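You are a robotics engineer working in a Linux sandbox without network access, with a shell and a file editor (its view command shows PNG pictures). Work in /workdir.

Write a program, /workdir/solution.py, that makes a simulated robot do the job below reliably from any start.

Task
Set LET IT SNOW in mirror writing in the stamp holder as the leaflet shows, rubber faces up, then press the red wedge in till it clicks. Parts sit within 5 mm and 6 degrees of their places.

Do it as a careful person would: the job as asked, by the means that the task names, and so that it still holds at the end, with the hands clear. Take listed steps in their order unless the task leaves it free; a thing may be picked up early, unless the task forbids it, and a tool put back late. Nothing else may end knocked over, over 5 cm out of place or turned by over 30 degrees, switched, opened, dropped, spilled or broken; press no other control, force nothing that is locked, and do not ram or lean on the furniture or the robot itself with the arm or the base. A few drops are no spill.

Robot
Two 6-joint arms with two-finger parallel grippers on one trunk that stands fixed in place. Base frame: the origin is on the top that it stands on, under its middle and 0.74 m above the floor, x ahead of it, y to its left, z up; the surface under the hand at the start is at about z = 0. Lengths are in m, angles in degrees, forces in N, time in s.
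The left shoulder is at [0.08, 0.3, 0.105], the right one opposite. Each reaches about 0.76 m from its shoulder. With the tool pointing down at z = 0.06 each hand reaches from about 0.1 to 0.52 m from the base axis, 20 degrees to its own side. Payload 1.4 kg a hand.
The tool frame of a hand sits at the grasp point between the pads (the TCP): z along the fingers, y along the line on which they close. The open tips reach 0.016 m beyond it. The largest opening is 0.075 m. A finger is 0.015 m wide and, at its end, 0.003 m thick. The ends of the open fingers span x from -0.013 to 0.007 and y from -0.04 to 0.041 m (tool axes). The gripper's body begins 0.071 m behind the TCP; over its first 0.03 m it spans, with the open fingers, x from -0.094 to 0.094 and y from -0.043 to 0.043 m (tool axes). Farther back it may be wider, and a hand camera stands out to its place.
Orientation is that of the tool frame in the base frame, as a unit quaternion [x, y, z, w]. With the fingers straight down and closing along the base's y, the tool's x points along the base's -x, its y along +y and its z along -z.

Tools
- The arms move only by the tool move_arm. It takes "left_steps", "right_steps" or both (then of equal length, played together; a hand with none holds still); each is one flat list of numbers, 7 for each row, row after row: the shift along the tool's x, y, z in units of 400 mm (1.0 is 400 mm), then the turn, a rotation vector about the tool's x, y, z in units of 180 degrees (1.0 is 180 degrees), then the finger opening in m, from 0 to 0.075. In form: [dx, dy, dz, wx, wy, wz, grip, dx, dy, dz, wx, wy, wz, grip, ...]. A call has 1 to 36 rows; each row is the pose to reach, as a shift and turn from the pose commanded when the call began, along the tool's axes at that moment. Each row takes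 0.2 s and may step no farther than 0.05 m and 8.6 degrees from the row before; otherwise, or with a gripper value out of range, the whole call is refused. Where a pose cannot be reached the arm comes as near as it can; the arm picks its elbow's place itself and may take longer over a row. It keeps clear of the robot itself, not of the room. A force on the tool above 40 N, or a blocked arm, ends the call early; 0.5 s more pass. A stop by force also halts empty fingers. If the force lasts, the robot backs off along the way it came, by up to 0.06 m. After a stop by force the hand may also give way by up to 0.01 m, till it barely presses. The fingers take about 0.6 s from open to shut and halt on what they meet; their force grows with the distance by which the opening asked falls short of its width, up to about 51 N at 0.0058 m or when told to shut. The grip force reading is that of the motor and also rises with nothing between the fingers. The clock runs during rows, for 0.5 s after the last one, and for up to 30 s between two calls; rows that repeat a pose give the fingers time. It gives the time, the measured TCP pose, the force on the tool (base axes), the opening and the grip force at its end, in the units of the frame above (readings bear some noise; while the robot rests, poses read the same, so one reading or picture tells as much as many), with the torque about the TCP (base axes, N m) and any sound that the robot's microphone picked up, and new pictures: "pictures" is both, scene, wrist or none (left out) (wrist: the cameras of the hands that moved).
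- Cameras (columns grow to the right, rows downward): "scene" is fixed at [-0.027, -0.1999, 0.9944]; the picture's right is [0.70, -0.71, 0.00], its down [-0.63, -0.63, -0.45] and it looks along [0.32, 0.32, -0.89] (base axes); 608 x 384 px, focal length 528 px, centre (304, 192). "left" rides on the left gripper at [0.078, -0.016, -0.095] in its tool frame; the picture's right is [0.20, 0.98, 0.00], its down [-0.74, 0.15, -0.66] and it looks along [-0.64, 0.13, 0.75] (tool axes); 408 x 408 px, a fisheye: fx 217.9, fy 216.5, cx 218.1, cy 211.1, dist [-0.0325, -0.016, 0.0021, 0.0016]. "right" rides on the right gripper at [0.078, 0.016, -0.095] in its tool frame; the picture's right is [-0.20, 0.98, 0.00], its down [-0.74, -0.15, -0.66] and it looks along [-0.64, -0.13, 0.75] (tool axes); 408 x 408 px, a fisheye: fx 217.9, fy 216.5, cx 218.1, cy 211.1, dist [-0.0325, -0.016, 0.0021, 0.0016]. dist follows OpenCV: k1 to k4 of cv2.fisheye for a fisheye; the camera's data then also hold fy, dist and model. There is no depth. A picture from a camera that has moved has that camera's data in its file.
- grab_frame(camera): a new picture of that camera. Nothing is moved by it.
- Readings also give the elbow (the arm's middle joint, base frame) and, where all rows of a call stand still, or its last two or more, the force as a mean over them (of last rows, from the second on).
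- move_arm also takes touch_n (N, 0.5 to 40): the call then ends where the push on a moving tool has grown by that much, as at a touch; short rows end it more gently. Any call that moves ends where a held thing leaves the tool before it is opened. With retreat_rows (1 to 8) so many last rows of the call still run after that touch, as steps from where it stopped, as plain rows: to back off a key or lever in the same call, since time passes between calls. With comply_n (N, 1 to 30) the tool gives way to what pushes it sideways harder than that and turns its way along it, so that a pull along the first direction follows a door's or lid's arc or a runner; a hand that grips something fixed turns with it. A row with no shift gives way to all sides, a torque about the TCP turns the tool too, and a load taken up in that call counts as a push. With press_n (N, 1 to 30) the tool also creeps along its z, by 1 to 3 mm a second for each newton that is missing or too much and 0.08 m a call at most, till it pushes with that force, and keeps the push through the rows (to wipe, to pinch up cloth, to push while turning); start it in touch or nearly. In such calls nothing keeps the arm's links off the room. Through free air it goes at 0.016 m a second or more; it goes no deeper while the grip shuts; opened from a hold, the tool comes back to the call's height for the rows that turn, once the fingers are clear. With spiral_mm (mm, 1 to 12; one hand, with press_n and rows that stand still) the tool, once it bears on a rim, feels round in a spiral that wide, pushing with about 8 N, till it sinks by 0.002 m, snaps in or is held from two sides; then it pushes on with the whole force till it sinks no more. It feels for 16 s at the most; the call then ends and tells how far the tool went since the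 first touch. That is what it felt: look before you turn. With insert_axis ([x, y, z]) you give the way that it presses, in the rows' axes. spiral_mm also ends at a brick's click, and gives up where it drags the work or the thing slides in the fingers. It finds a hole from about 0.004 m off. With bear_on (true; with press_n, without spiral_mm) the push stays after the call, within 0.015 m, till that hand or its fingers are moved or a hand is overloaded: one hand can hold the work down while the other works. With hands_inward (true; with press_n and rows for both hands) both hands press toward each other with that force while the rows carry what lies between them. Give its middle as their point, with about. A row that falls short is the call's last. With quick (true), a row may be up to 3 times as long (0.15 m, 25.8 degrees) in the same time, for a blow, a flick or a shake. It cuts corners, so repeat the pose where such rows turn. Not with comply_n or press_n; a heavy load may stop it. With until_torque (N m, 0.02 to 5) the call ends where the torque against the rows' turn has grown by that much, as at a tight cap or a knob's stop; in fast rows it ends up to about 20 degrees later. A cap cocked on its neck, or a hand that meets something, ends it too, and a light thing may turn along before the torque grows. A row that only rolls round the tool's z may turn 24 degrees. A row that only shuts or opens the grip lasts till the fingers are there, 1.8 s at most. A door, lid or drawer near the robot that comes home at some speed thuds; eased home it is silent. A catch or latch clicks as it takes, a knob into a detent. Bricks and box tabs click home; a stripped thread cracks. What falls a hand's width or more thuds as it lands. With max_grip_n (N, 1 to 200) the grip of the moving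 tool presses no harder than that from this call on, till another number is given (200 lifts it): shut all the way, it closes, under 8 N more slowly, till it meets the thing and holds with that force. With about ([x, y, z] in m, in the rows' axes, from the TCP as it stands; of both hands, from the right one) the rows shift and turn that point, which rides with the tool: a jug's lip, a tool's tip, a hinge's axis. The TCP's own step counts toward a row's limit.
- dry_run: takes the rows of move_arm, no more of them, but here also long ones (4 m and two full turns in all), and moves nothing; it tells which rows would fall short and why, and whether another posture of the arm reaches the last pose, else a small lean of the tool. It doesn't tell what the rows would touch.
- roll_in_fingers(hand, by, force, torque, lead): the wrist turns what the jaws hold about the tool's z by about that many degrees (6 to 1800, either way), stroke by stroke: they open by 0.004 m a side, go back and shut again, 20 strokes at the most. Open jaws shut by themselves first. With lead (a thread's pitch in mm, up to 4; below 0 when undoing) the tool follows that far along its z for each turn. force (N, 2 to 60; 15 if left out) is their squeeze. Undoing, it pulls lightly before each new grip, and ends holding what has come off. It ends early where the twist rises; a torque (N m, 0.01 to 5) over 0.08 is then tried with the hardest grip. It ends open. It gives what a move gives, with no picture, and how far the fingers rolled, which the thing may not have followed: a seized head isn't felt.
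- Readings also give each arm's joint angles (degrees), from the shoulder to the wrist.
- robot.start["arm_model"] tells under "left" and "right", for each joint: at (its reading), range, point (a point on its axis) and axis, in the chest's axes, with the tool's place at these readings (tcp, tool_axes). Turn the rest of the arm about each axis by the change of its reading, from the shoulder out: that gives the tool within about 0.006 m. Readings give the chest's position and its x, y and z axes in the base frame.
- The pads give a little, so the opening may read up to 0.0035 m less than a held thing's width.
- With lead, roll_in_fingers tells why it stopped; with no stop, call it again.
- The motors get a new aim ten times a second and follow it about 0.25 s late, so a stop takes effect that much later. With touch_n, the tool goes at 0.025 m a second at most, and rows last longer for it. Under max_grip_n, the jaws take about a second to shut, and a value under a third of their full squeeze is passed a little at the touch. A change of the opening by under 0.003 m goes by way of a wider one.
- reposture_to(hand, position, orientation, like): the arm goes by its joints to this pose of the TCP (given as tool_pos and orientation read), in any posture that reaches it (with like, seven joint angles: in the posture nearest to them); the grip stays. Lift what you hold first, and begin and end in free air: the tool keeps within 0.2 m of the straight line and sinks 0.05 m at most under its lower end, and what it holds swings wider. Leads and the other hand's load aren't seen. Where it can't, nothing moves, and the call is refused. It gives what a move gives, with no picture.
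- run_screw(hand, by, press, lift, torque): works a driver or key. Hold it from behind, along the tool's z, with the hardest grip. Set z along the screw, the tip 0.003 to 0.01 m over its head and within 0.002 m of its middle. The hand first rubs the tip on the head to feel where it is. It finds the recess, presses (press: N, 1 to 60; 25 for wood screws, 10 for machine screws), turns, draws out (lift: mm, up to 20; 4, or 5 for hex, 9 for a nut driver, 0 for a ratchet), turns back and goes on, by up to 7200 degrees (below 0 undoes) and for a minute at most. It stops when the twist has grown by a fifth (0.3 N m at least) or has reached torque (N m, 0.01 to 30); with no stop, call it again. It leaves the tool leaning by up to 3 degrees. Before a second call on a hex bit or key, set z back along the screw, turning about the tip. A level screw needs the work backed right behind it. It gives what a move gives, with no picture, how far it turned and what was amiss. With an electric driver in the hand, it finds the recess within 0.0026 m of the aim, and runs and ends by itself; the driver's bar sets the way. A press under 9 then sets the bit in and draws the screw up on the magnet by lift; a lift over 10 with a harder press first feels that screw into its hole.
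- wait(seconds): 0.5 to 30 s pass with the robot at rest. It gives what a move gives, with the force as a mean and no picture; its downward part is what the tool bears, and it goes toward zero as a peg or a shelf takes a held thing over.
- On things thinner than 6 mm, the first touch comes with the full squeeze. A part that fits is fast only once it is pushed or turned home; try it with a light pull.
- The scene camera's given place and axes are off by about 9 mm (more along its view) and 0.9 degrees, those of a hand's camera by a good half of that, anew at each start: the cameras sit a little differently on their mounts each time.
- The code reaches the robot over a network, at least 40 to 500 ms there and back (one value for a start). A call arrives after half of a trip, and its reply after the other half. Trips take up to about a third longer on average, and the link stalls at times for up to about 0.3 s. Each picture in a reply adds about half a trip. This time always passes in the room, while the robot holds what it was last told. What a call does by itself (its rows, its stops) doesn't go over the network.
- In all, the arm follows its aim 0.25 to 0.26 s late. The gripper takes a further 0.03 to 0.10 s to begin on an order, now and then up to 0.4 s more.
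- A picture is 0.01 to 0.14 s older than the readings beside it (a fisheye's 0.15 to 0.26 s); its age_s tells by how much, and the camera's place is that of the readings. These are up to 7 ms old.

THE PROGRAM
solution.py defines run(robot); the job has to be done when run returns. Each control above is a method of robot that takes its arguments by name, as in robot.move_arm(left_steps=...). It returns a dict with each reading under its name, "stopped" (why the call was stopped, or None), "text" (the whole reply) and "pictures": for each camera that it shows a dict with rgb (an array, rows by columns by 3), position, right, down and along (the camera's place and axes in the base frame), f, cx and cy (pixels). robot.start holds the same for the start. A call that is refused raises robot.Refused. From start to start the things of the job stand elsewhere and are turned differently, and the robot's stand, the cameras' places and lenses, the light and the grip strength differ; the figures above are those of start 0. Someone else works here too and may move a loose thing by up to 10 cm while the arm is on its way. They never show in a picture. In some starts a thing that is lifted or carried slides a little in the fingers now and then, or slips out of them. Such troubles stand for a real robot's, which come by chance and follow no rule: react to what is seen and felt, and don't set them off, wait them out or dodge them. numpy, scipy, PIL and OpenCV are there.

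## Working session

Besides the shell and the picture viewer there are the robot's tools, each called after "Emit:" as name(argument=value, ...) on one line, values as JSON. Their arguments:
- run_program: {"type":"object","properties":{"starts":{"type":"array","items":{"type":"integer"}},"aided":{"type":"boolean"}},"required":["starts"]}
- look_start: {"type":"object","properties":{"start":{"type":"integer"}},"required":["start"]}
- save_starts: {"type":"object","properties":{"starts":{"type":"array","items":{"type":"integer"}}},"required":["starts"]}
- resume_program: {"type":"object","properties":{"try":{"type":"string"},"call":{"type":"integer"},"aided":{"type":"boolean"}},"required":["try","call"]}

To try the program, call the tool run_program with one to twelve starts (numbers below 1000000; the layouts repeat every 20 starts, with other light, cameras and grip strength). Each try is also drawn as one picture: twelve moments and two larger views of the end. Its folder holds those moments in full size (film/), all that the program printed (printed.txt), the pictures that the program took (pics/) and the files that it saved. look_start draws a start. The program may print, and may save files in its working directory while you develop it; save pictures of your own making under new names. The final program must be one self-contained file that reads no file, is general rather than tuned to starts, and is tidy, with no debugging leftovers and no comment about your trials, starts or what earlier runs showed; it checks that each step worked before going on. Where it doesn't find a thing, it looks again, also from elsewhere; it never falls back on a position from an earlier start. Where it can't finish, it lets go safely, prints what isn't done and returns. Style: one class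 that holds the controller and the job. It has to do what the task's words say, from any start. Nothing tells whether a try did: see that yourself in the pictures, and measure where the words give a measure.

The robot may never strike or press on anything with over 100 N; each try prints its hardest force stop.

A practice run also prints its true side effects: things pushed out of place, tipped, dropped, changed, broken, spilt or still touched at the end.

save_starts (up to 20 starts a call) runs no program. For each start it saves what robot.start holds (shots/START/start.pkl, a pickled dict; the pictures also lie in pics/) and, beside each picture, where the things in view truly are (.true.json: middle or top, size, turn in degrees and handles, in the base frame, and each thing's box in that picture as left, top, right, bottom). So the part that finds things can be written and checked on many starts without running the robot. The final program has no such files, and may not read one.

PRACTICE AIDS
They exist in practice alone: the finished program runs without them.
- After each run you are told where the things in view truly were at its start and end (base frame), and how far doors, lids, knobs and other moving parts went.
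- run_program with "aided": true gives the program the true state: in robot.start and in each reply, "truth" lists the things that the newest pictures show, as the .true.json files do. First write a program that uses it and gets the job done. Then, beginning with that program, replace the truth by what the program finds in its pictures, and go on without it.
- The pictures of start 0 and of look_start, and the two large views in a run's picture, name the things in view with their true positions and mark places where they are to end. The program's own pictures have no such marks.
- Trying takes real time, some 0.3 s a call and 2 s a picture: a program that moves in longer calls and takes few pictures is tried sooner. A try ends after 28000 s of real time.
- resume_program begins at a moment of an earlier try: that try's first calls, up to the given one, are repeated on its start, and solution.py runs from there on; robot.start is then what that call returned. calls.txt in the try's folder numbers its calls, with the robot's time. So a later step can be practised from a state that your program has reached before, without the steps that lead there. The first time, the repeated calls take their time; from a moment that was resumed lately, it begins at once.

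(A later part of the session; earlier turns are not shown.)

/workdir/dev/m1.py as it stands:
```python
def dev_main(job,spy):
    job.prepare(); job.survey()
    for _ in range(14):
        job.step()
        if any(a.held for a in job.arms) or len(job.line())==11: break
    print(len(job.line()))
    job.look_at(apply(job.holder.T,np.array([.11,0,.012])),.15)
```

View /workdir/v/a.png

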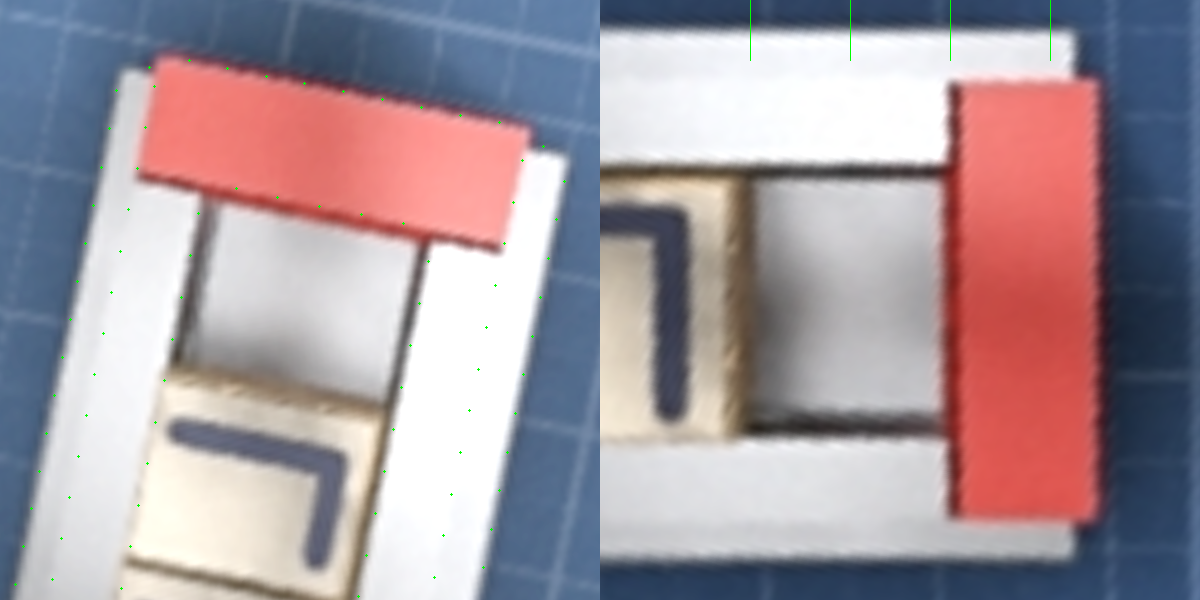

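```bash
cd /workdir/dev; ls -la; wc -l p[0-9]_*.py t2.py m1.py; cat p8_job.py
```

```text
total 226720
drwxr-xr-x 2 agent agent      4096 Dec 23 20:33 .
drwxr-xr-x 8 agent agent      4096 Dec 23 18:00 ..
-rw-r--r-- 1 agent agent  22168331 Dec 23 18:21 005_start17.pkl
-rw-r--r-- 1 agent agent  22168299 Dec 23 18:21 005_start2.pkl
-rw-r--r-- 1 agent agent  86445857 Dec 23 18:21 D.pkl
-rw-r--r-- 1 agent agent 101085206 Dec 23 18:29 V.pkl
-rw-r--r-- 1 agent agent       998 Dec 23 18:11 a1.py
-rw-r--r-- 1 agent agent       479 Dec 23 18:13 a2.py
-rw-r--r-- 1 agent agent      1771 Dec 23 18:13 a3.py
-rw-r--r-- 1 agent agent       739 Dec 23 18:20 a4.py
-rw-r--r-- 1 agent agent      2264 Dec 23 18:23 a5.py
-rw-r--r-- 1 agent agent      1619 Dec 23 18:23 a6.py
-rw-r--r-- 1 agent agent      1464 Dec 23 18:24 a7.py
-rw-r--r-- 1 agent agent      1946 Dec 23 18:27 a8.py
-rw-r--r-- 1 agent agent      1332 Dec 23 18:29 b1.py
-rw-r--r-- 1 agent agent      1032 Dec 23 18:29 b2.py
-rw-r--r-- 1 agent agent       550 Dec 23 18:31 b3.py
-rw-r--r-- 1 agent agent       638 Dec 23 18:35 b4.py
-rw-r--r-- 1 agent agent       584 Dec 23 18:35 b5.py
-rw-r--r-- 1 agent agent       879 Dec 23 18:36 b6.py
-rw-r--r-- 1 agent agent       901 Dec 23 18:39 b7.py
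-rw-r--r-- 1 agent agent      1776 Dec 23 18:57 b8.py
-rw-r--r-- 1 agent agent      1725 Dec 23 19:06 b9.py
-rw-r--r-- 1 agent agent      5126 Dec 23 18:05 base.py
-rw-r--r-- 1 agent agent       827 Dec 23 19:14 c1.py
-rw-r--r-- 1 agent agent       438 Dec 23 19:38 c2.py
-rw-r--r-- 1 agent agent       573 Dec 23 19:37 c3.py
-rw-r--r-- 1 agent agent      1066 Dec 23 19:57 c4.py
-rw-r--r-- 1 agent agent       642 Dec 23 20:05 c5.py
-rw-r--r-- 1 agent agent       458 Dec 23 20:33 c6.py
-rw-r--r-- 1 agent agent      1186 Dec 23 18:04 cam.py
-rw-r--r-- 1 agent agent       890 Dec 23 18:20 ds.py
-rw-r--r-- 1 agent agent      1068 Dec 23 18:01 e1.py
-rw-r--r-- 1 agent agent      1327 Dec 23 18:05 e2.py
-rw-r--r-- 1 agent agent      2268 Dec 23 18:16 e3.py
-rw-r--r-- 1 agent agent      4091 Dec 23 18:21 grid.py
-rw-r--r-- 1 agent agent       481 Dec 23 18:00 ikt.py
-rwxr-xr-x 1 agent agent       541 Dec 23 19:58 lg.sh
-rwxr-xr-x 1 agent agent      1025 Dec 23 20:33 lg2.sh
-rw-r--r-- 1 agent agent      2565 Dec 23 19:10 lib.py
-rw-r--r-- 1 agent agent       260 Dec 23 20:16 m1.py
-rw-r--r-- 1 agent agent       806 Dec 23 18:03 mont.py
-rw-r--r-- 1 agent agent      4684 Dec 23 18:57 p1_geo.py
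-rw-r--r-- 1 agent agent      4087 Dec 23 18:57 p2_models.py
-rw-r--r-- 1 agent agent      9939 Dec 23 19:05 p3_vis.py
-rw-r--r-- 1 agent agent      5583 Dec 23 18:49 p4_board.py
-rw-r--r-- 1 agent agent     14485 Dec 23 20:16 p5_find.py
-rw-r--r-- 1 agent agent      9118 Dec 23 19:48 p6_arm.py
-rw-r--r-- 1 agent agent      3806 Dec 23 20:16 p7_plan.py
-rw-r--r-- 1 agent agent     29039 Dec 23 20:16 p8_job.py
-rw-r--r-- 1 agent agent       191 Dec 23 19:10 s.py
-rw-r--r-- 1 agent agent       775 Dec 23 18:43 t1.py
-rw-r--r-- 1 agent agent      5307 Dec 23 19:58 t2.py
-rw-r--r-- 1 agent agent      1811 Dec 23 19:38 t3.py
  139 p1_geo.py
   87 p2_models.py
  205 p3_vis.py
  111 p4_board.py
  270 p5_find.py
  175 p6_arm.py
   78 p7_plan.py
  557 p8_job.py
   87 t2.py
    7 m1.py
 1716 total

# ---------------------------------------------------------------- the job

SURVEY = [(0.27, -0.11), (0.27, 0.07), (0.09, 0.07), (0.09, -0.11)]
SEARCH = [(x, y) for x in (-0.33, -0.2, -0.07, 0.07, 0.2, 0.33) for y in (-0.19, -0.04, 0.11)]
SIGHTS = turn("XY", [(0, -19), (25, -12), (-25, -12)]) @ UP
TRAVEL_HEIGHT = 0.066
GROUND = [(box((-900, 900), (-900, 900), (-50, 0)), pose()), (box((-310, 310), (-150, 150), (0, 9)), pose())]


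class StampSetter:
    def __init__(self, robot):
        self.robot = robot
        self.arms, self.fixtures, self.parts = [], [], []
        self.holder = self.active = self.reply = None
        self.pictures = 0

    # -------- moving

    def read(self, reply):
        self.reply = reply
        for arm in self.arms:
            take_reading(arm, tool_reading(reply, arm.side))

    def width(self, arm):
        return self.reply[arm.side + "_gripper_width"]

    def drive(self, arm, joints, stride=0.04, fine=False):
        """Takes the arm through rows of joint angles. Tells whether it went unstopped."""
        path = [arm.aim]
        for tool in chain(arm, joints)[0]:
            path += between(path[-1], tool, stride)
        path = path[1:] + (tremor(arm, path[-1]) if fine else [])
        while path:
            steps = np.array([offset(inverse(arm.aim) @ T, pose()) for T in path[:36]])
            jumps = np.linalg.norm(np.diff(steps[:, 3:], axis=0), axis=1) > np.radians(8.5)
            n = np.append(jumps, True).argmax() + 1
            rows = np.c_[steps[:n, :3] / 0.4, steps[:n, 3:] / np.pi, np.full(n, arm.opening)]
            self.read(self.robot.move_arm(**{arm.side + "_steps": rows.ravel().tolist()}))
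            arm.aim, path = path[n - 1], path[n:]
            if self.reply["stopped"]:
                arm.aim = tool_pose(arm)
                return False
        arm.play = arm.play * (not fine)
        return True

    def hold(self, arm, opening, rows=2, **options):
        arm.opening = opening
        self.read(self.robot.move_arm(**{arm.side + "_steps": [0, 0, 0, 0, 0, 0, float(opening)] * rows}, **options))

    def glide(self, arm, goal, stride=0.004, fine=False):
        """Moves the hand in a straight line; tells by how much the fingertips miss the goal."""
        self.drive(arm, joints_for(arm, shifted(goal, arm.trim)[None]), stride, fine)
        return apply(goal, TIP) - apply(hand_pose(arm), TIP)

    def settle(self, arm, goal, tolerance):
        """Comes down on a goal in free air until the lag of the joints on that way is made up.
        The tolerance is in mm, along and across the fingers' blades and in height."""
        axes = turn("z", heading(goal[:, 1]) - 90)
        for gain in (0.9, 0.6, 0.5, 0.5, 0.5, 0.5):
            self.glide(arm, shifted(goal, 0.012 * UP), 0.015, fine=True)
            miss = self.glide(arm, goal)
            size = np.abs(miss @ axes / tolerance).max() / MM
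            if size < 1 or self.reply["stopped"] or np.linalg.norm(arm.trim + miss) > 0.015:
                break
            arm.trim = arm.trim + gain * miss * (1, 1, 0.5)
        return size < 1.8

    def bodies(self, without=None):
        """Everything known in the room but one part."""
        things = [p for p in [*self.parts, self.holder] if p and p is not without]
        return self.fixtures + [(s, p.T) for p in things for s in MODELS[p.kind].solids]

    def room(self, hand, opening, without=None, held=None):
        """How near the hand, and the part that it holds, come to anything at this pose."""
        bodies = self.bodies(without) + GROUND
        fingers, body = [clearance(apply(hand, points), bodies).min() for points in hand_outline(opening)]
        load = clearance(apply(hand @ held.grasp, MODELS[held.kind].points), bodies).min() if held else np.inf
        return min(fingers, body - 1 * MM, load)

    def above(self, arm, hand):
        """The hand pose straight above, at which the fingers and their load pass over everything."""
        points = hand_outline(arm.opening)[0]
        if arm.held:
            points = np.vstack([points, apply(arm.held.grasp, MODELS[arm.held.kind].points * 1.1)])
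        return within_reach(arm, shifted(hand, max(TRAVEL_HEIGHT - apply(hand, points)[:, 2].min(), 0) * UP))

    def rise(self, arm):
        start = hand_pose(arm)
        top = self.above(arm, start)
        if top is None or gap(top, start)[0] < 5 * MM:
            return True
        path = [within_reach(arm, shifted(start, step[:3, 3] - start[:3, 3])) for step in between(start, top, 0.015)]
        return self.drive(arm, joints_for(arm, pose(None, arm.trim) @ [T for T in path if T is not None]))

    def route(self, arm, goal):
        """Hand poses that lead to the goal with room to spare, or None."""
        start = hand_pose(arm)
        q = joints_for(arm, np.array([start, goal]))
        share = np.linspace(0, 1, int(max(gap(start, goal)[0] / 0.03, np.abs(q[1] - q[0]).max() / 6)) + 2)[1:]
        turns = (camera_poses(arm, q[0] + np.outer(share, q[1] - q[0]), 0.0, arm.errors) @ arm.hand)[:, :3, :3]
        needed = min(8 * MM, *[self.room(T, arm.opening, held=arm.held) - 1 * MM for T in (start, goal)])
        a, b = [(T - arm.stand)[:2, 3] @ (1, 1j) for T in (start, goal)]
        for pull, lift in ((0, 0), (0, 0.025), (0.05, 0.025), (0.1, 0.05), (-0.05, 0.03)):
            bump = np.sin(np.pi * share)
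            spot = (abs(a) + share * (abs(b) - abs(a)) - pull * bump) * np.exp(1j * (np.angle(a) + share * np.angle(b / a)))
            places = np.c_[spot.real, spot.imag, start[2, 3] + share * (goal - start)[2, 3] + lift * bump]
            path = [within_reach(arm, pose(R, p + arm.stand[:3, 3])) for R, p in zip(turns[:-1], places)]
            if all(T is not None and self.room(T, arm.opening, held=arm.held) > needed for T in path):
                return path + [goal]
        return None

    def travel(self, arm, goal):
        """Takes the hand over the parts to the goal, with the other hand out of the way."""
        if self.active not in (None, arm):
            self.park(self.active)
        self.active = arm
        if goal is None or not self.rise(arm):
            return False
        arm.trim = 2 * MM * unit((goal - arm.stand)[:3, 3] * (1, 1, 0)) - 1 * MM * UP
        if gap(tool_pose(arm), arm.aim)[0] > 9 * MM:
            self.hold(arm, arm.opening, rows=5)
            arm.aim = tool_pose(arm)
        path = self.route(arm, goal)
        if path is None and self.park(arm):
            self.active, path = arm, self.route(arm, goal)
        return path is not None and self.drive(arm, joints_for(arm, np.array(path)))

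    def park(self, arm):
        side = np.sign(arm.foot[1])
        self.rise(arm)
        path = self.route(arm, arm.stand @ pose(turn("z", 50 * side) @ DOWN, (0.15, 0.17 * side, 0.15)))
        self.active = None
        return path is not None and self.drive(arm, joints_for(arm, np.array(path)))

    # -------- looking

    def viewpoint(self, arm, target, distance, direction):
        """A pose from which the camera looks at the target about along the direction, and how far off it is."""
        angles = lattice(np.arange(-45, 31, 7.5), np.arange(-40, 41, 20), np.arange(-105, 106, 15), range(3)).reshape(-1, 4)
        hands = np.tile(np.eye(4), (len(angles), 1, 1))
        hands[:, :3, :3] = turn("z", heading(target - arm.stand[:3, 3])) @ turn("YXZ", angles[:, :3]) @ DOWN
        sights = np.einsum("nij,nj->ni", hands[:, :3, :3], SIGHTS[angles[:, 3].astype(int)])
        hands[:, :3, 3] = target - distance * sights - hands[:, :3, :3] @ inverse(arm.hand)[:3, 3]
        cost = np.degrees(np.arccos((sights @ direction).clip(-1, 1))) + 12 * (angles[:, 3] > 0)
        cost += 0.1 * np.abs(joints_for(arm, hands) - arm.q).max(1) + 0.1 * np.abs(angles[:, 1])
        usable = (leeway(arm, hands) > 5) & (hands[:, 2, 3] > TRAVEL_HEIGHT + 0.016)
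        for i in sorted(np.nonzero(usable)[0], key=cost.item)[:80]:
            if self.room(hands[i], arm.opening) > 15 * MM:
                return cost[i], hands[i]
        return np.inf, None

    def picture(self, arm):
        self.hold(arm, arm.opening, rows=3, pictures="wrist")
        view = make_view(self.reply["pictures"][arm.side])
        calibrate(arm, view)
        self.pictures += 1
        view.number, view.width = self.pictures, self.width(arm)
        view.fingers = [(s, view.T @ arm.hand) for s in hand_model(view.width).solids]
        return view

    def look_at(self, target, distance=0.19, direction=-UP):
        """A picture of the target by the hand that is best placed for it, or None."""
        options = [(*self.viewpoint(arm, target, distance, direction), arm) for arm in self.arms]
        _, goal, arm = min(options, key=lambda option: option[0] + 8 * (option[2] is not self.active))
        arm.opening = 0.075
        return self.observe(arm) if self.travel(arm, goal) else None

    def observe(self, arm):
        """Takes a picture and brings all that it shows up to date."""
        view = self.picture(arm)
        if arm.held:
            self.follow_load(arm, view)
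        if self.holder:
            self.follow_holder(view)
        for part in list(self.parts):
            self.follow(part, view)
        if len(self.parts) + bool(arm.held) <= len(STOCK) or any(part.kind is None for part in self.parts):
            self.add_letters(view)
        return view

    def follow_load(self, arm, view):
        """Checks how the part sits in the fingers, and notes it where it has slid or turned."""
        part, hand = arm.held, view.T @ arm.hand
        shape, expected = MODELS[WEDGE if part.kind == WEDGE else None], hand @ part.grasp
        sliding, turning = [freedom((x, 0.2, 2), (0.2, pitch, 0.2), hand[:3, :3]) for x, pitch in ((0.5, 0.2), (2, 5))]
        found, turned = [fit([(view, shape)], expected, play) for play in (sliding, turning)]
        if gap(found.T, turned.T)[1] > 8 and turned.edges > found.edges:
            found = turned
        if found.edges < 0.38:
            shifts = lattice(np.arange(-12, 13, 1.5), [0], np.arange(-8, 15, 1.5)).reshape(-1, 3) * MM @ hand[:3, :3].T
            trials = [found]
            for pitch in range(-40, 41, 8):
                T = nudge(expected, np.r_[0, 0, 0, np.radians(pitch) * hand[:3, 1]])
                trials.append(fit([(view, shape)], shifted(T, shifts[edge_score(view, shape, T, shifts)[0].argmax()]), sliding))
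            found = max(trials, key=lambda trial: trial.edges - np.dot(gap(trial.T, expected), (10, 0.003)))
        part.sure = found.edges > 0.28
        if part.sure and np.dot(gap(found.T, expected), (1 / MM, 0.2)) > 1.6:
            part.grasp = inverse(hand) @ found.T
        view.fingers += [(box((-12, 12), (-13, 13), (-16, 16)), hand @ part.grasp)]

    def follow_holder(self, view):
        """Keeps track of the holder and what is in it; it counts as lost where it is not seen in its place."""
        old, sights, others = self.holder.T, [(view, MODELS["holder"])], self.bodies(self.holder)
        local = apply(inverse(old), view.T[:3, 3])
        if np.hypot(max(abs(local[0]) - 0.1, 0), local[1]) > 0.14:
            return
        found = fit(sights, old, freedom((2, 3, 0.02), (0.02, 0.01, 1), old[:3, :3]), others)
        if found.count < 90:
            return
        if found.edges < 0.45 or old[2, 2] < 1:
            free = fit(sights, old, freedom((2, 3, 0.5), (0.7, 0.2, 1), old[:3, :3]), others)
            found = free if free.edges > found.edges + 0.04 else found
        found.T = levelled(found.T)
        if found.edges < 0.3 or end_in_place([view], found.T, others) is False:
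            self.parts = [part for part in self.parts if not in_channel(part.T, self.holder)]
            self.holder = None
< truncated lines 286-326 >
...view, self.fixtures + frame + read, self.holder):
            self.add(found, view)

    def add_holder(self, views):
        for spot in odd_spots(views, self.bodies(), red=True):
            T = find_holder(views, spot, self.bodies())
            if T is not None:
                self.holder = Record(kind="holder", T=T, seen=0)
                return

    def add_blocks(self, views, kind, count):
        """Notes the likeliest few of the wedge, or of stamps whose letters do not show."""
        others = self.bodies()
        spots = odd_spots(views, others, red=kind == WEDGE)[:25] if count > 0 else []
        blocks = [find_block(views, kind, spot, others, self.holder) for spot in spots]
        for found in sorted(filter(None, blocks), key=merit, reverse=True):
            if count > 0 and all(gap(part.T, found.T)[0] > 0.018 for part in self.parts):
                self.add(found, views[-1])
                count -= 1

    def take_stock(self, views):
        """Finds in the pictures whatever is missing."""
        if self.holder is None:
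            self.add_holder(views)
        for view in views:
            if sum(part.kind in STROKES for part in self.parts) < len(STOCK):
                self.add_letters(view)
        self.add_blocks(views, WEDGE, 1 - sum(part.kind == WEDGE for part in self.parts))
        self.add_blocks(views, None, len(STOCK) - sum(part.kind != WEDGE for part in self.parts))

    def survey(self):
        """Photographs the whole board with both hands, which also calibrates them."""
        views = []
        self.park(self.arms[1])
        for arm in self.arms:
            own = []
            for n, (x, y) in enumerate(SURVEY):
                arm.opening = 0.036 if n == 1 else 0.075
                self.travel(arm, self.viewpoint(arm, np.array([-np.sign(arm.foot[1]) * x, y, 0.02]), 0.2, -UP)[1])
                own.append(self.picture(arm))
            arm.hand = find_fingers(arm, own)
            for view in own:
                view.fingers = [(s, view.T @ arm.hand) for s in hand_model(view.width).solids]
            views += [view for view in own if view.located]
        self.fixtures[0] = (MODELS["leaflet"].solids[0], find_leaflet(views).T)
        self.take_stock(views)

    def search(self, near, found):
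        """Looks from place to place, beginning near the given one, until found() holds."""
        views = []
        for spot in [near[:2], *sorted(SEARCH, key=lambda spot: np.linalg.norm(spot - near[:2]))]:
            view = self.look_at(np.r_[spot, 0.02], 0.2)
            if view:
                views = views[-2:] + [view]
                self.take_stock(views)
            if found():
                return True
        return False

    def examine(self, part):
        """Looks at a block from its sides until it is clear which way it lies."""
        views, block = [], part
        self.parts.remove(part)
        obstacle = (MODELS[part.kind].solids[0], part.T)
        sides = [s * part.T[:3, k] for k in (2, 1, 0) for s in (1, -1) if abs(part.T[2, k]) < 0.7]
        for side in sides:
            self.fixtures.append(obstacle)
            view = self.look_at(part.T[:3, 3], 0.17, unit(-side - 1.15 * UP))
            self.fixtures.pop()
            if view is None:
                continue
            views.append(view)
            block = find_block(views, WEDGE if part.kind == WEDGE else None, part.T[:3, 3], self.bodies(), self.holder)
            if block is None:
                if len(views) > 1:
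                    return
                continue
            block = orient(views, block, self.bodies(), self.holder)[0]
            if block.kind in STROKES:
                break
        if block and views:
            self.add(block, views[-1]).examined = True

    # -------- planning

    def free_spots(self, part):
        """A dozen or so places on the board, spread out, with nothing near them."""
        points = lattice(np.arange(-0.26, 0.27, 0.02), np.arange(-0.12, 0.11, 0.02), [0.018]).reshape(-1, 3)
        room = clearance(points, self.bodies(part))
        spots = []
        for i in np.argsort(-room + 1e-3 * np.linalg.norm(points - part.T[:3, 3], axis=1)):
            if room[i] > 0.022 and all(np.linalg.norm(points[i] - spot) > 0.055 for spot in spots):
                spots.append(points[i])
        return spots[:20]

    def plan(self, part, slot):
        """The first move of the cheapest way to bring the part to a slot, or just upright onto the board."""
        for turns, slack in (([], 6), ([np.eye(3)], 6), ([np.eye(3), *LYING], 6), ([np.eye(3), *LYING], 3.5)):
            stops = [resting(part.kind, pose(turn("z", yaw) @ R, spot), None)
                     for spot in (self.free_spots(part) if turns else []) for R in turns for yaw in range(0, 360, 30)]
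            plans = [self.plan_over(part, T, slot, stops, slack * MM) for T in twins(part)]
            if any(plans):
                return min(filter(None, plans), key=lambda move: move.cost)
        return None

    def plan_over(self, part, start, slot, stops, slack):
        grasps = grasps_for(part.kind)
        places = np.array([start, start if slot is None else self.holder.T @ slot_pose(slot), *stops])
        detour = np.linalg.norm(places[:, None, :3, 3] - places[:2, :3, 3], axis=2).sum(1)
        take = handling_costs(self.arms, grasps, places)
        give = take + detour
        give[:, 0] = np.inf
        give[[slot is None or not g.for_holder for g in grasps] * len(self.arms), 1] = np.inf
        upright = (places[:, 2, 2] > 0.9) & (np.arange(len(places)) > 1)
        final = np.where(upright if slot is None else np.arange(len(places)) == 1, 0, np.inf)
        checked = set()
        for _ in range(400):
            cost, moves = cheapest_moves(take, give, final, upright | (np.arange(len(places)) > 1))
            if not np.isfinite(cost):
                return None
            fresh = {(row, place) for move in moves for place, row in (move[:2], move[2:])} - checked
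            if not fresh:
                _, row, place, other = moves[0]
                grasp = grasps[row % len(grasps)]
                goal = places[place] @ grasps[other % len(grasps)].T @ inverse(grasp.T)
                return Record(cost=cost, arm=self.arms[row // len(grasps)], start=start, grasp=grasp, slack=slack,
                              goal=goal, slot=slot if place == 1 else None)
            for row, place in fresh:
                grasp = grasps[row % len(grasps)]
                hand, opening = places[place] @ grasp.T, grasp.width + 2 * slack
                room = min(self.room(shifted(hand, z * UP), opening, part) for z in (0, 0.015))
                penalty = np.inf if room < 1.8 * MM else 0.2 * (room < 4 * MM) * (place != 1)
                for same in range(row % len(grasps), len(take), len(grasps)):
                    take[same, place] += penalty
                    give[same, place] += penalty
                    checked.add((same, place))
        return None

    # -------- handling

    def holding(self, arm):
        """Whether the part is still between the fingers; if not, it is given up as dropped."""
        if arm.held and self.width(arm) < arm.held.width - 5.5 * MM:
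            self.last_seen, arm.held = hand_pose(arm)[:3, 3], None
        return arm.held is not None

    def pick(self, part, move):
        """Looks at the part from just above, grips it and lifts it."""
        arm, grasp = move.arm, move.grasp
        self.last_seen = part.T[:3, 3]
        arm.opening = grasp.width + 2 * move.slack
        if not self.travel(arm, self.above(arm, move.start @ grasp.T)):
            return False
        self.observe(arm)
        if not any(p is part for p in self.parts) or self.holder is None:
            return False
        part.T = min(twins(part), key=lambda T: gap(T, move.start)[1])
        distance, angle = gap(part.T, move.start)
        goal = part.T @ grasp.T
        if distance > 6 * MM or angle > 12 or self.room(goal, arm.opening, part) < 0.5 * MM:
            return False
        if not self.settle(arm, shifted(goal, 0.016 * UP), (1.5, 1.5, 2.0)) or np.linalg.norm(self.glide(arm, goal)) > 4.5 * MM:
            self.rise(arm)
            return False
        part.grasp = inverse(hand_pose(arm)) @ part.T
        part.grasp = pose(grasp.T[:3, :3].T, part.grasp[:3, 3] * (1, 0, 1))
        self.hold(arm, grasp.width - 0.01)
        if not grasp.width - 5 * MM < self.width(arm) < grasp.width + 2 * MM:
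            self.hold(arm, grasp.width + 2 * move.slack)
            self.rise(arm)
            return False
        self.parts = [p for p in self.parts if p is not part]
        arm.held, part.width, part.sure = part, grasp.width, False
        self.rise(arm)
        return self.holding(arm)

    def let_go(self, arm, slack):
        """Opens the fingers, draws back and looks at what was left."""
        part, arm.held = arm.held, None
        part.T = resting(part.kind, hand_pose(arm) @ part.grasp, self.holder)
        self.last_seen = part.T[:3, 3]
        self.hold(arm, part.width + 2 * slack)
        self.parts.append(part)
        self.rise(arm)
        self.observe(arm)

    def put_down(self, arm, goal, slack):
        """Sets the held part down on the board."""
        part = arm.held
        if not self.travel(arm, self.above(arm, goal @ inverse(part.grasp))) or not self.holding(arm):
            return False
        planned = goal @ inverse(part.grasp)
        self.observe(arm)
        for hand in (goal @ inverse(part.grasp), planned):
            T = hand @ part.grasp
            hand = shifted(hand, (ground(T[:3, 3]) + np.abs(T[2, :3]) @ half_size(part.kind) - T[2, 3] + 0.5 * MM) * UP)
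            spot_free = clearance(apply(T, MODELS[part.kind].points), self.bodies()).min() > 3 * MM
            if spot_free and leeway(arm, hand[None])[0] > 0 and self.room(hand, part.width + 2 * slack) > 0.5 * MM:
                self.settle(arm, shifted(hand, 0.008 * UP), (3, 3, 2))
                self.glide(arm, hand)
                if self.holding(arm):
                    self.let_go(arm, slack)
                return True
        return False

    def seat_of(self, arm, slot):
        """Where the hand lowers the held part into the channel, and where it then slides it to."""
        home = slot_pose(slot)
        before = self.occupant(slot - 1) if slot else None
        behind = (inverse(self.holder.T) @ before.T)[0, 3] - slot_pose(slot - 1)[0, 3] if before else 0.0
        if ORDER[slot] == WEDGE:
            entry = end = (behind + INNER_END - home[0, 3] - 8 * MM) / 2
        else:
            entry, end = behind + 4 * MM, np.clip(0, behind - 7 * MM, behind) - 0.7 * MM
        return [self.holder.T @ shifted(home, (x, 0, 0.5 * MM)) @ inverse(arm.held.grasp) for x in (entry, end)]

    def insert(self, arm, slot):
        """Lowers the held part into the channel and slides it up to the one before."""
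        if not self.travel(arm, self.above(arm, self.seat_of(arm, slot)[0])) or not self.holding(arm):
            return False
        for n in range(7):
            self.observe(arm)
            if self.holder is None or not arm.held.sure:
                return False
            up, (entry, end) = self.holder.T[:3, 2], self.seat_of(arm, slot)
            if leeway(arm, np.array([entry, end])).min() < 0 or self.room(entry, arm.held.width + 0.01, held=arm.held) < -1 * MM:
                return False
            hover = shifted(entry, 0.019 * up)
            miss = (apply(hover, TIP) - apply(hand_pose(arm), TIP)) @ self.holder.T[:3, :3]
            if n and (np.abs(miss) < np.array([2.0, 1.1, 5]) * MM).all():
                arm.trim = arm.trim + self.holder.T[:3, :2] @ miss[:2] / 2
                if self.glide(arm, shifted(entry, 0.003 * up), 0.003) @ up > -5.5 * MM:
                    break
            self.settle(arm, hover, (1.5, 0.8, 3))
            if not self.holding(arm):
                return False
        else:
            return False
        self.glide(arm, entry, 0.002)
        way = -self.holder.T[:3, 0]
        for _ in range(3):
            short = self.glide(arm, end, 0.002) @ way
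            if short < 1 * MM:
                break
            arm.trim = arm.trim + min(short, 3 * MM) * way
        if self.holding(arm):
            self.let_go(arm, 5 * MM)
        return True

    # -------- the steps of the job

    def occupant(self, slot):
        """The part that sits properly in a slot, or None."""
        for part in self.parts:
            if part.kind == ORDER[slot]:
                for T in twins(part):
                    miss = np.abs(offset(inverse(self.holder.T) @ T, slot_pose(slot)))
                    if (miss[:3] < np.array([7 if slot < len(LINE) - 1 else 3.5, 2.5, 2.5]) * MM).all() and np.degrees(np.linalg.norm(miss[3:])) < 6:
                        return part
        return None

    def line(self):
        """The parts that are in their places, from the grey end on."""
        return list(itertools.takewhile(bool, map(self.occupant, range(len(ORDER))))) if self.holder else []

    def carry(self, part, slot):
        move = self.plan(part, slot)
        if move is None or not self.pick(part, move):
            return False
        if move.slot is None:
            return self.put_down(move.arm, move.goal, move.slack)
        return self.insert(move.arm, slot)

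    def step(self):
        line = self.line()
        slot = len(line)
        for part in self.parts:
            part.seated = any(part is p for p in line)
        loose = [part for part in self.parts if not any(part is p for p in line)]
        wanted = [part for part in loose if part.kind == ORDER[slot]]
        unread = [part for part in loose if part.kind is None]
        if wanted:
            part = min(wanted, key=lambda p: gap(p.T, self.holder.T @ slot_pose(slot))[0] + (p.T[2, 2] < 0.9))
            if part.kind == WEDGE and part.T[2, 2] < 0.9 and not part.examined:
                return self.examine(part)
            return self.carry(part, slot)
        if unread:
            return self.carry(unread[0], None) if unread[0].examined else self.examine(unread[0])
        return self.search(self.last_seen, lambda: any(p.kind in (None, ORDER[slot]) for p in self.parts))

    def prepare(self):
        start = self.reply = self.robot.start
        base = inverse(find_board(make_view(start["pictures"]["scene"])))
        self.arms = [make_arm(side, start, base) for side in ("left", "right")]
        self.fixtures = [(MODELS["leaflet"].solids[0], pose(None, (0, BOARD_HALF[1] + 0.01, 0))),
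                         (box((206, 234), (-73, -47), (9, 19)), pose()),
                         (box((-55, 55), (-55, 55), (0, 45)), base), (box((-35, 35), (-35, 35), (0, 500)), base)]
        for arm in self.arms:
            self.fixtures += [(box((-45, 45), (-45, 45), (0, 130)), arm.stand), (box((-40, 40), (-104, 104), (0, 8)), arm.stand)]
        self.last_seen = np.zeros(3)
```

```bash
cd /workdir/dev; sed -n 196,252p p8_job.py; cat p1_geo.py p2_models.py
```

```text
            found = max(trials, key=lambda trial: trial.edges - np.dot(gap(trial.T, expected), (10, 0.003)))
        part.sure = found.edges > 0.28
        if part.sure and np.dot(gap(found.T, expected), (1 / MM, 0.2)) > 1.6:
            part.grasp = inverse(hand) @ found.T
        view.fingers += [(box((-12, 12), (-13, 13), (-16, 16)), hand @ part.grasp)]

    def follow_holder(self, view):
        """Keeps track of the holder and what is in it; it counts as lost where it is not seen in its place."""
        old, sights, others = self.holder.T, [(view, MODELS["holder"])], self.bodies(self.holder)
        local = apply(inverse(old), view.T[:3, 3])
        if np.hypot(max(abs(local[0]) - 0.1, 0), local[1]) > 0.14:
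            return
        found = fit(sights, old, freedom((2, 3, 0.02), (0.02, 0.01, 1), old[:3, :3]), others)
        if found.count < 90:
            return
        if found.edges < 0.45 or old[2, 2] < 1:
            free = fit(sights, old, freedom((2, 3, 0.5), (0.7, 0.2, 1), old[:3, :3]), others)
            found = free if free.edges > found.edges + 0.04 else found
        found.T = levelled(found.T)
        if found.edges < 0.3 or end_in_place([view], found.T, others) is False:
            self.parts = [part for part in self.parts if not in_channel(part.T, self.holder)]
            self.holder = None
            return
        for part in self.parts:
            if in_channel(part.T, self.holder):
                part.T = found.T @ inverse(old) @ part.T
        self.holder.T, self.holder.seen = found.T, view.number

    def confirms(self, part, found, view, others):
        if found.match:
            return found.match > 0.75 and merit(found) > 1.1
        return found.edges > 0.3 and (colour_share([view], part.kind, found.T, others) or 0) > 0.75

    def follow(self, part, view):
        """Updates a part that the picture shows well, and forgets it if it has gone."""
        if np.linalg.norm(view.T[:3, 3] - part.T[:3, 3]) > 0.22:
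            return
        others = in_the_way(self.bodies(part), [view], part.T[:3, 3], 0.03)
        shown = seen(view, apply(part.T, MODELS[part.kind].points), []).mean()
        face = part.kind in STROKES and face_in_sight(view, part.T, others).mean() > 0.8
        if not face and (shown < 0.9 or part.kind in STROKES and part.T[2, 2] > 0.9):
            return
        found = fit_flat([view], part.kind, part.T, others, self.holder)
        if not (part.seated and self.confirms(part, found, view, others)):
            found = allow_lean([view], found, part.T, others, self.holder)
        if self.confirms(part, found, view, others):
            part.T, part.seen = found.T, view.number
        elif face or found.count > 25:
            self.parts.remove(part)

    def add(self, found, view):
        """Notes a part; one that was known in its place, or is now one too many, has moved."""
        self.parts = [part for part in self.parts if gap(part.T, found.T)[0] > 0.014]
        alike = [part for part in self.parts if part.kind == found.kind]
        if found.kind and len(alike) >= [*STOCK, WEDGE].count(found.kind):
            self.parts.remove(min(alike, key=lambda part: (in_channel(part.T, self.holder), part.seen)))
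        self.parts.append(Record(kind=found.kind, T=found.T, seen=view.number, examined=False, seated=False))
"""Sets LET IT SNOW in mirror writing in the stamp holder and locks the line with the red wedge.

The hand cameras are located on the printed grid of the board, which also calibrates the arms.
Every part is measured by fitting its model to the pictures, before and after each step.
"""
import itertools
from types import SimpleNamespace as Record

import cv2
import numpy as np
from scipy.spatial import ConvexHull
from scipy.spatial.transform import Rotation

MM = 0.001
UP = np.array([0.0, 0.0, 1.0])


# ---------------------------------------------------------------- geometry

def pose(rotation=None, position=(0, 0, 0)):
    T = np.eye(4)
    if rotation is not None:
        T[:3, :3] = rotation
    T[:3, 3] = position
    return T


def inverse(T):
    return pose(T[:3, :3].T, -T[:3, :3].T @ T[:3, 3])


def apply(T, points):
    return points @ T[:3, :3].T + T[:3, 3]


def turn(axis, degrees):
    return Rotation.from_euler(axis, degrees, degrees=True).as_matrix()


def nudge(T, step):
    """T shifted by step[:3] and turned about its own origin by the rotation vector step[3:]."""
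    return pose(Rotation.from_rotvec(step[3:]).as_matrix() @ T[:3, :3], T[:3, 3] + step[:3])


def offset(A, B):
    """The step that nudges B onto A."""
    return np.r_[A[:3, 3] - B[:3, 3], Rotation.from_matrix(A[:3, :3] @ B[:3, :3].T).as_rotvec()]


def shifted(T, shift):
    return pose(T[:3, :3], T[:3, 3] + shift)


def gap(A, B):
    """Distance in m and angle in degrees between two poses."""
    step = offset(A, B)
    return np.linalg.norm(step[:3]), np.degrees(np.linalg.norm(step[3:]))


def unit(v):
    return v / (np.linalg.norm(v, axis=-1, keepdims=True) + 1e-12)


def heading(v):
    return np.degrees(np.arctan2(v[1], v[0]))


def lattice(*axes):
    return np.stack(np.meshgrid(*axes, indexing="ij"), -1)


def along(corners, spacing):
    """Points along a line through the corners."""
    pieces = zip(corners[:-1], corners[1:])
    return np.vstack([np.linspace(a, b, int(np.linalg.norm(np.subtract(b, a)) / spacing) + 2) for a, b in pieces])


def mirrored(points):
    """The points with their mirror images in x and y."""
    return np.array([np.multiply(points, (a, b, 1)) for a in (1, -1) for b in (1, -1)])


def solid(corners):
    """A convex body from its corners in mm."""
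    corners = np.reshape(corners, (-1, 3)) * MM
    planes = np.unique(ConvexHull(corners).equations.round(7), axis=0)
    middle = corners.mean(0)
    return Record(corners=corners, planes=planes, middle=middle,
                  radius=np.linalg.norm(corners - middle, axis=1).max())


def box(x, y, z):
    return solid(lattice(x, y, z))


def model(solids, lines, spacing, glyph=None):
    """A part: the bodies that fill it, and points on its edges (lines in mm) to find in pictures."""
    points, tangents = [], []
    for a, b in np.reshape(lines, (-1, 2, 3)):
        n = max(1, round(np.linalg.norm(b - a) / spacing))
        points.append(a + (b - a) * ((np.arange(n) + 0.75) / (n + 0.5))[:, None])
        tangents.append(np.tile(unit(b - a), (n, 1)))
    points, first = np.unique(np.vstack(points).round(3), axis=0, return_index=True)
    return Record(solids=solids, points=points * MM, tangents=np.vstack(tangents)[first], glyph=glyph)


def rim(x, y, z):
    return [[(x, y, z), (-x, y, z)], [(x, y, z), (x, -y, z)]]


def hidden(points, eye, bodies, slack):
    """Which points cannot be seen from the eye; bodies are pairs of a solid and its pose."""
    out = np.zeros(len(points), bool)
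    reach = np.linalg.norm(points - eye, axis=1)
    sight = (points - eye) / reach[:, None]
    for body, T in bodies:
        middle = apply(T, body.middle) - eye
        near = (sight @ middle) ** 2 > middle @ middle - body.radius ** 2
        if near.any():
            normals = body.planes[:, :3] @ T[:3, :3].T
            height = normals @ (eye - T[:3, 3]) + body.planes[:, 3] - slack
            slope = sight[near] @ normals.T
            cut = -height / np.where(np.abs(slope) < 1e-9, 1e-9, slope)
            enter = np.where(slope < 0, cut, 0).max(1)
            leave = np.where(slope >= 0, cut, np.inf).min(1)
            out[near] |= enter < np.minimum(leave, reach[near])
    return out


def clearance(points, bodies):
    """About how far each point is from the nearest body; negative inside."""
    out = np.full(len(points), 0.05)
    for body, T in bodies:
        near = ((points - apply(T, body.middle)) ** 2).sum(1) < (body.radius + 0.03) ** 2
        if near.any():
            local = (points[near] - T[:3, 3]) @ T[:3, :3]
            out[near] = np.minimum(out[near], (local @ body.planes[:, :3].T + body.planes[:, 3]).max(1))
    return out


# ---------------------------------------------------------------- models, in mm about each part's middle

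def arc(x, y, rx, ry, start, end):
    angles = np.radians(np.linspace(start, end, 25))
    return list(zip(x + rx * np.cos(angles), y + ry * np.sin(angles)))


def snowflake():
    arm = [[(0, 0), (0, 8.4)], [(-2, 7), (0, 4.9), (2, 7)]]
    return [np.array(line) @ turn("z", a)[:2, :2] for line in arm for a in range(0, 360, 60)]


STROKES = {
    "W": [[(-6.8, 8), (-3.5, -8), (0, 4), (3.5, -8), (6.8, 8)]],
    "O": [arc(0, 0, 6, 8, 0, 360)],
    "N": [[(-5.2, 8), (-5.2, -8), (5.2, 8), (5.2, -8)]],
    "S": [arc(0, 4, 5, 4, 160, -90) + arc(0, -4, 5, 4, 90, 340)],
    "*": snowflake(),
    "T": [[(-6, 8), (6, 8)], [(0, 8), (0, -8)]],
    "I": [[(-3.2, 8), (3.2, 8)], [(0, 8), (0, -8)], [(-3.2, -8), (3.2, -8)]],
    "E": [[(-4.8, 8), (4.8, 8), (4.8, -8), (-4.8, -8)], [(4.8, 0), (-2.6, 0)]],
    "L": [[(4.8, 8), (4.8, -8), (-4.8, -8)]],
    "A": [[(-6, -8), (0, 8), (6, -8)], [(-4, -3), (4, -3)]],
    "H": [[(-4.8, 8), (-4.8, -8)], [(4.8, 8), (4.8, -8)], [(-4.8, 0), (4.8, 0)]],
}
SAME_UPSIDE_DOWN = "ONS*IH"
LINE = "WONS*TI*TEL"
WEDGE = "wedge"
GLYPH_HEIGHT = 13.8 * MM
FACE = lattice(np.arange(-8.0, 8.1), np.arange(-10.0, 10.1)).reshape(-1, 2)


def glyph_map(letter):
    """Distance in mm from the letter's outline, in tenths of a mm about the face's middle."""
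    canvas = np.full((321, 321), 255, np.uint8)
    for line in STROKES[letter]:
        cv2.polylines(canvas, [np.round(np.array(line) * 10 + 160).astype(np.int32)], False, 0)
    return cv2.distanceTransform(canvas, cv2.DIST_L2, 5) / 10 - (0.85 if letter == "*" else 1.4)


def stamp_model(letter, x=9.9, y=11.9, foot=-13.4, top=12.2):
    lines = rim(x, y, top) + rim(x, y, foot) + [[(x, y, foot), (x, y, top)]]
    return model([box((-x, x), (-y, y), (foot, top))], mirrored(lines), 3, letter and glyph_map(letter))


def wedge_model(x=7.8, y=11.8, top=15.6, knee=-8.0, toe=5.6, foot=-14.5):
    side = [(x, y, top), (x, y, knee), (toe, y, foot)]
    lines = rim(x, y, top) + rim(toe, y, foot) + [side[:2], side[1:], rim(x, y, knee)[1]]
    return model([solid(mirrored(side))], mirrored(lines), 3)


def holder_model(x=134.8, y=28.8, foot=-9.8, deck=-0.4, rail=21.9, top=11.8, lip=13.7, stop=121.2):
    solids = [box((-x, x), (-y, y), (foot, deck))]
    for s in (1, -1):
        solids += [box((-x, x), (s * lip, s * rail), (deck, top)), box((s * stop, s * x), (-rail, rail), (deck, top))]
    lines = rim(x, y, foot) + rim(x, y, deck) + rim(x, rail, top) + rim(stop, lip, top)
    return model(solids, mirrored(lines), 5)


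def hand_model(opening, tip=(6.0, 2.6, 16.0), knee=(6.6, 7.4, -11.2), root=(7.0, 20.0, -42.0), heel=(-7.0, 16.0),
               back=(-34.4, -24.0)):
    """The fingers in the tool frame."""
    inner = opening / MM / 2
    front = np.array([tip, knee, root]) + (0, inner, 0)
    back = [(heel[0], inner, heel[1]), (back[0], inner, back[1])]
    face = front * (1, 0, 1) + (0, inner, 0)
    lower = [*front[:2], *face[:2], back[0], (-6, inner + 1.6, 16), (-29, inner, -11), (-29, inner + 5, -11)]
    upper = [*front[1:], face[1], (-29, inner, -11), (-29, inner + 5, -11),
             *lattice((-62, 8), (inner, inner + 23), (-56,)).reshape(-1, 3)]
    lines = [front[:2], front[1:], back, [front[0], face[0]]]
    sides = [(1, 1, 1), (1, -1, 1)]
    return model([solid(np.multiply(part, s)) for part in (lower, upper) for s in sides],
                 [np.multiply(lines, s) for s in sides], 2)


def leaflet_model():
    """The folded leaflet, about the middle of its front foot."""
    lines = [[(-210, 3), (210, 3)], [(-201.5, 12), (201.5, 12)]]
    lines += [[(x, 12), (x, 130)] for x in (-210, -201.5, -67, 67, 201.5, 210)]
    slope = turn("x", 70)[:, :2].T
    return model([solid([(x, y, z) for x in (-211, 211) for y, z in ((0, 0), (96.5, 265), (193, 0))])], lines @ slope, 8)


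MODELS = {letter: stamp_model(letter) for letter in STROKES}
MODELS.update({None: stamp_model(None), WEDGE: wedge_model(), "holder": holder_model(), "leaflet": leaflet_model()})
```

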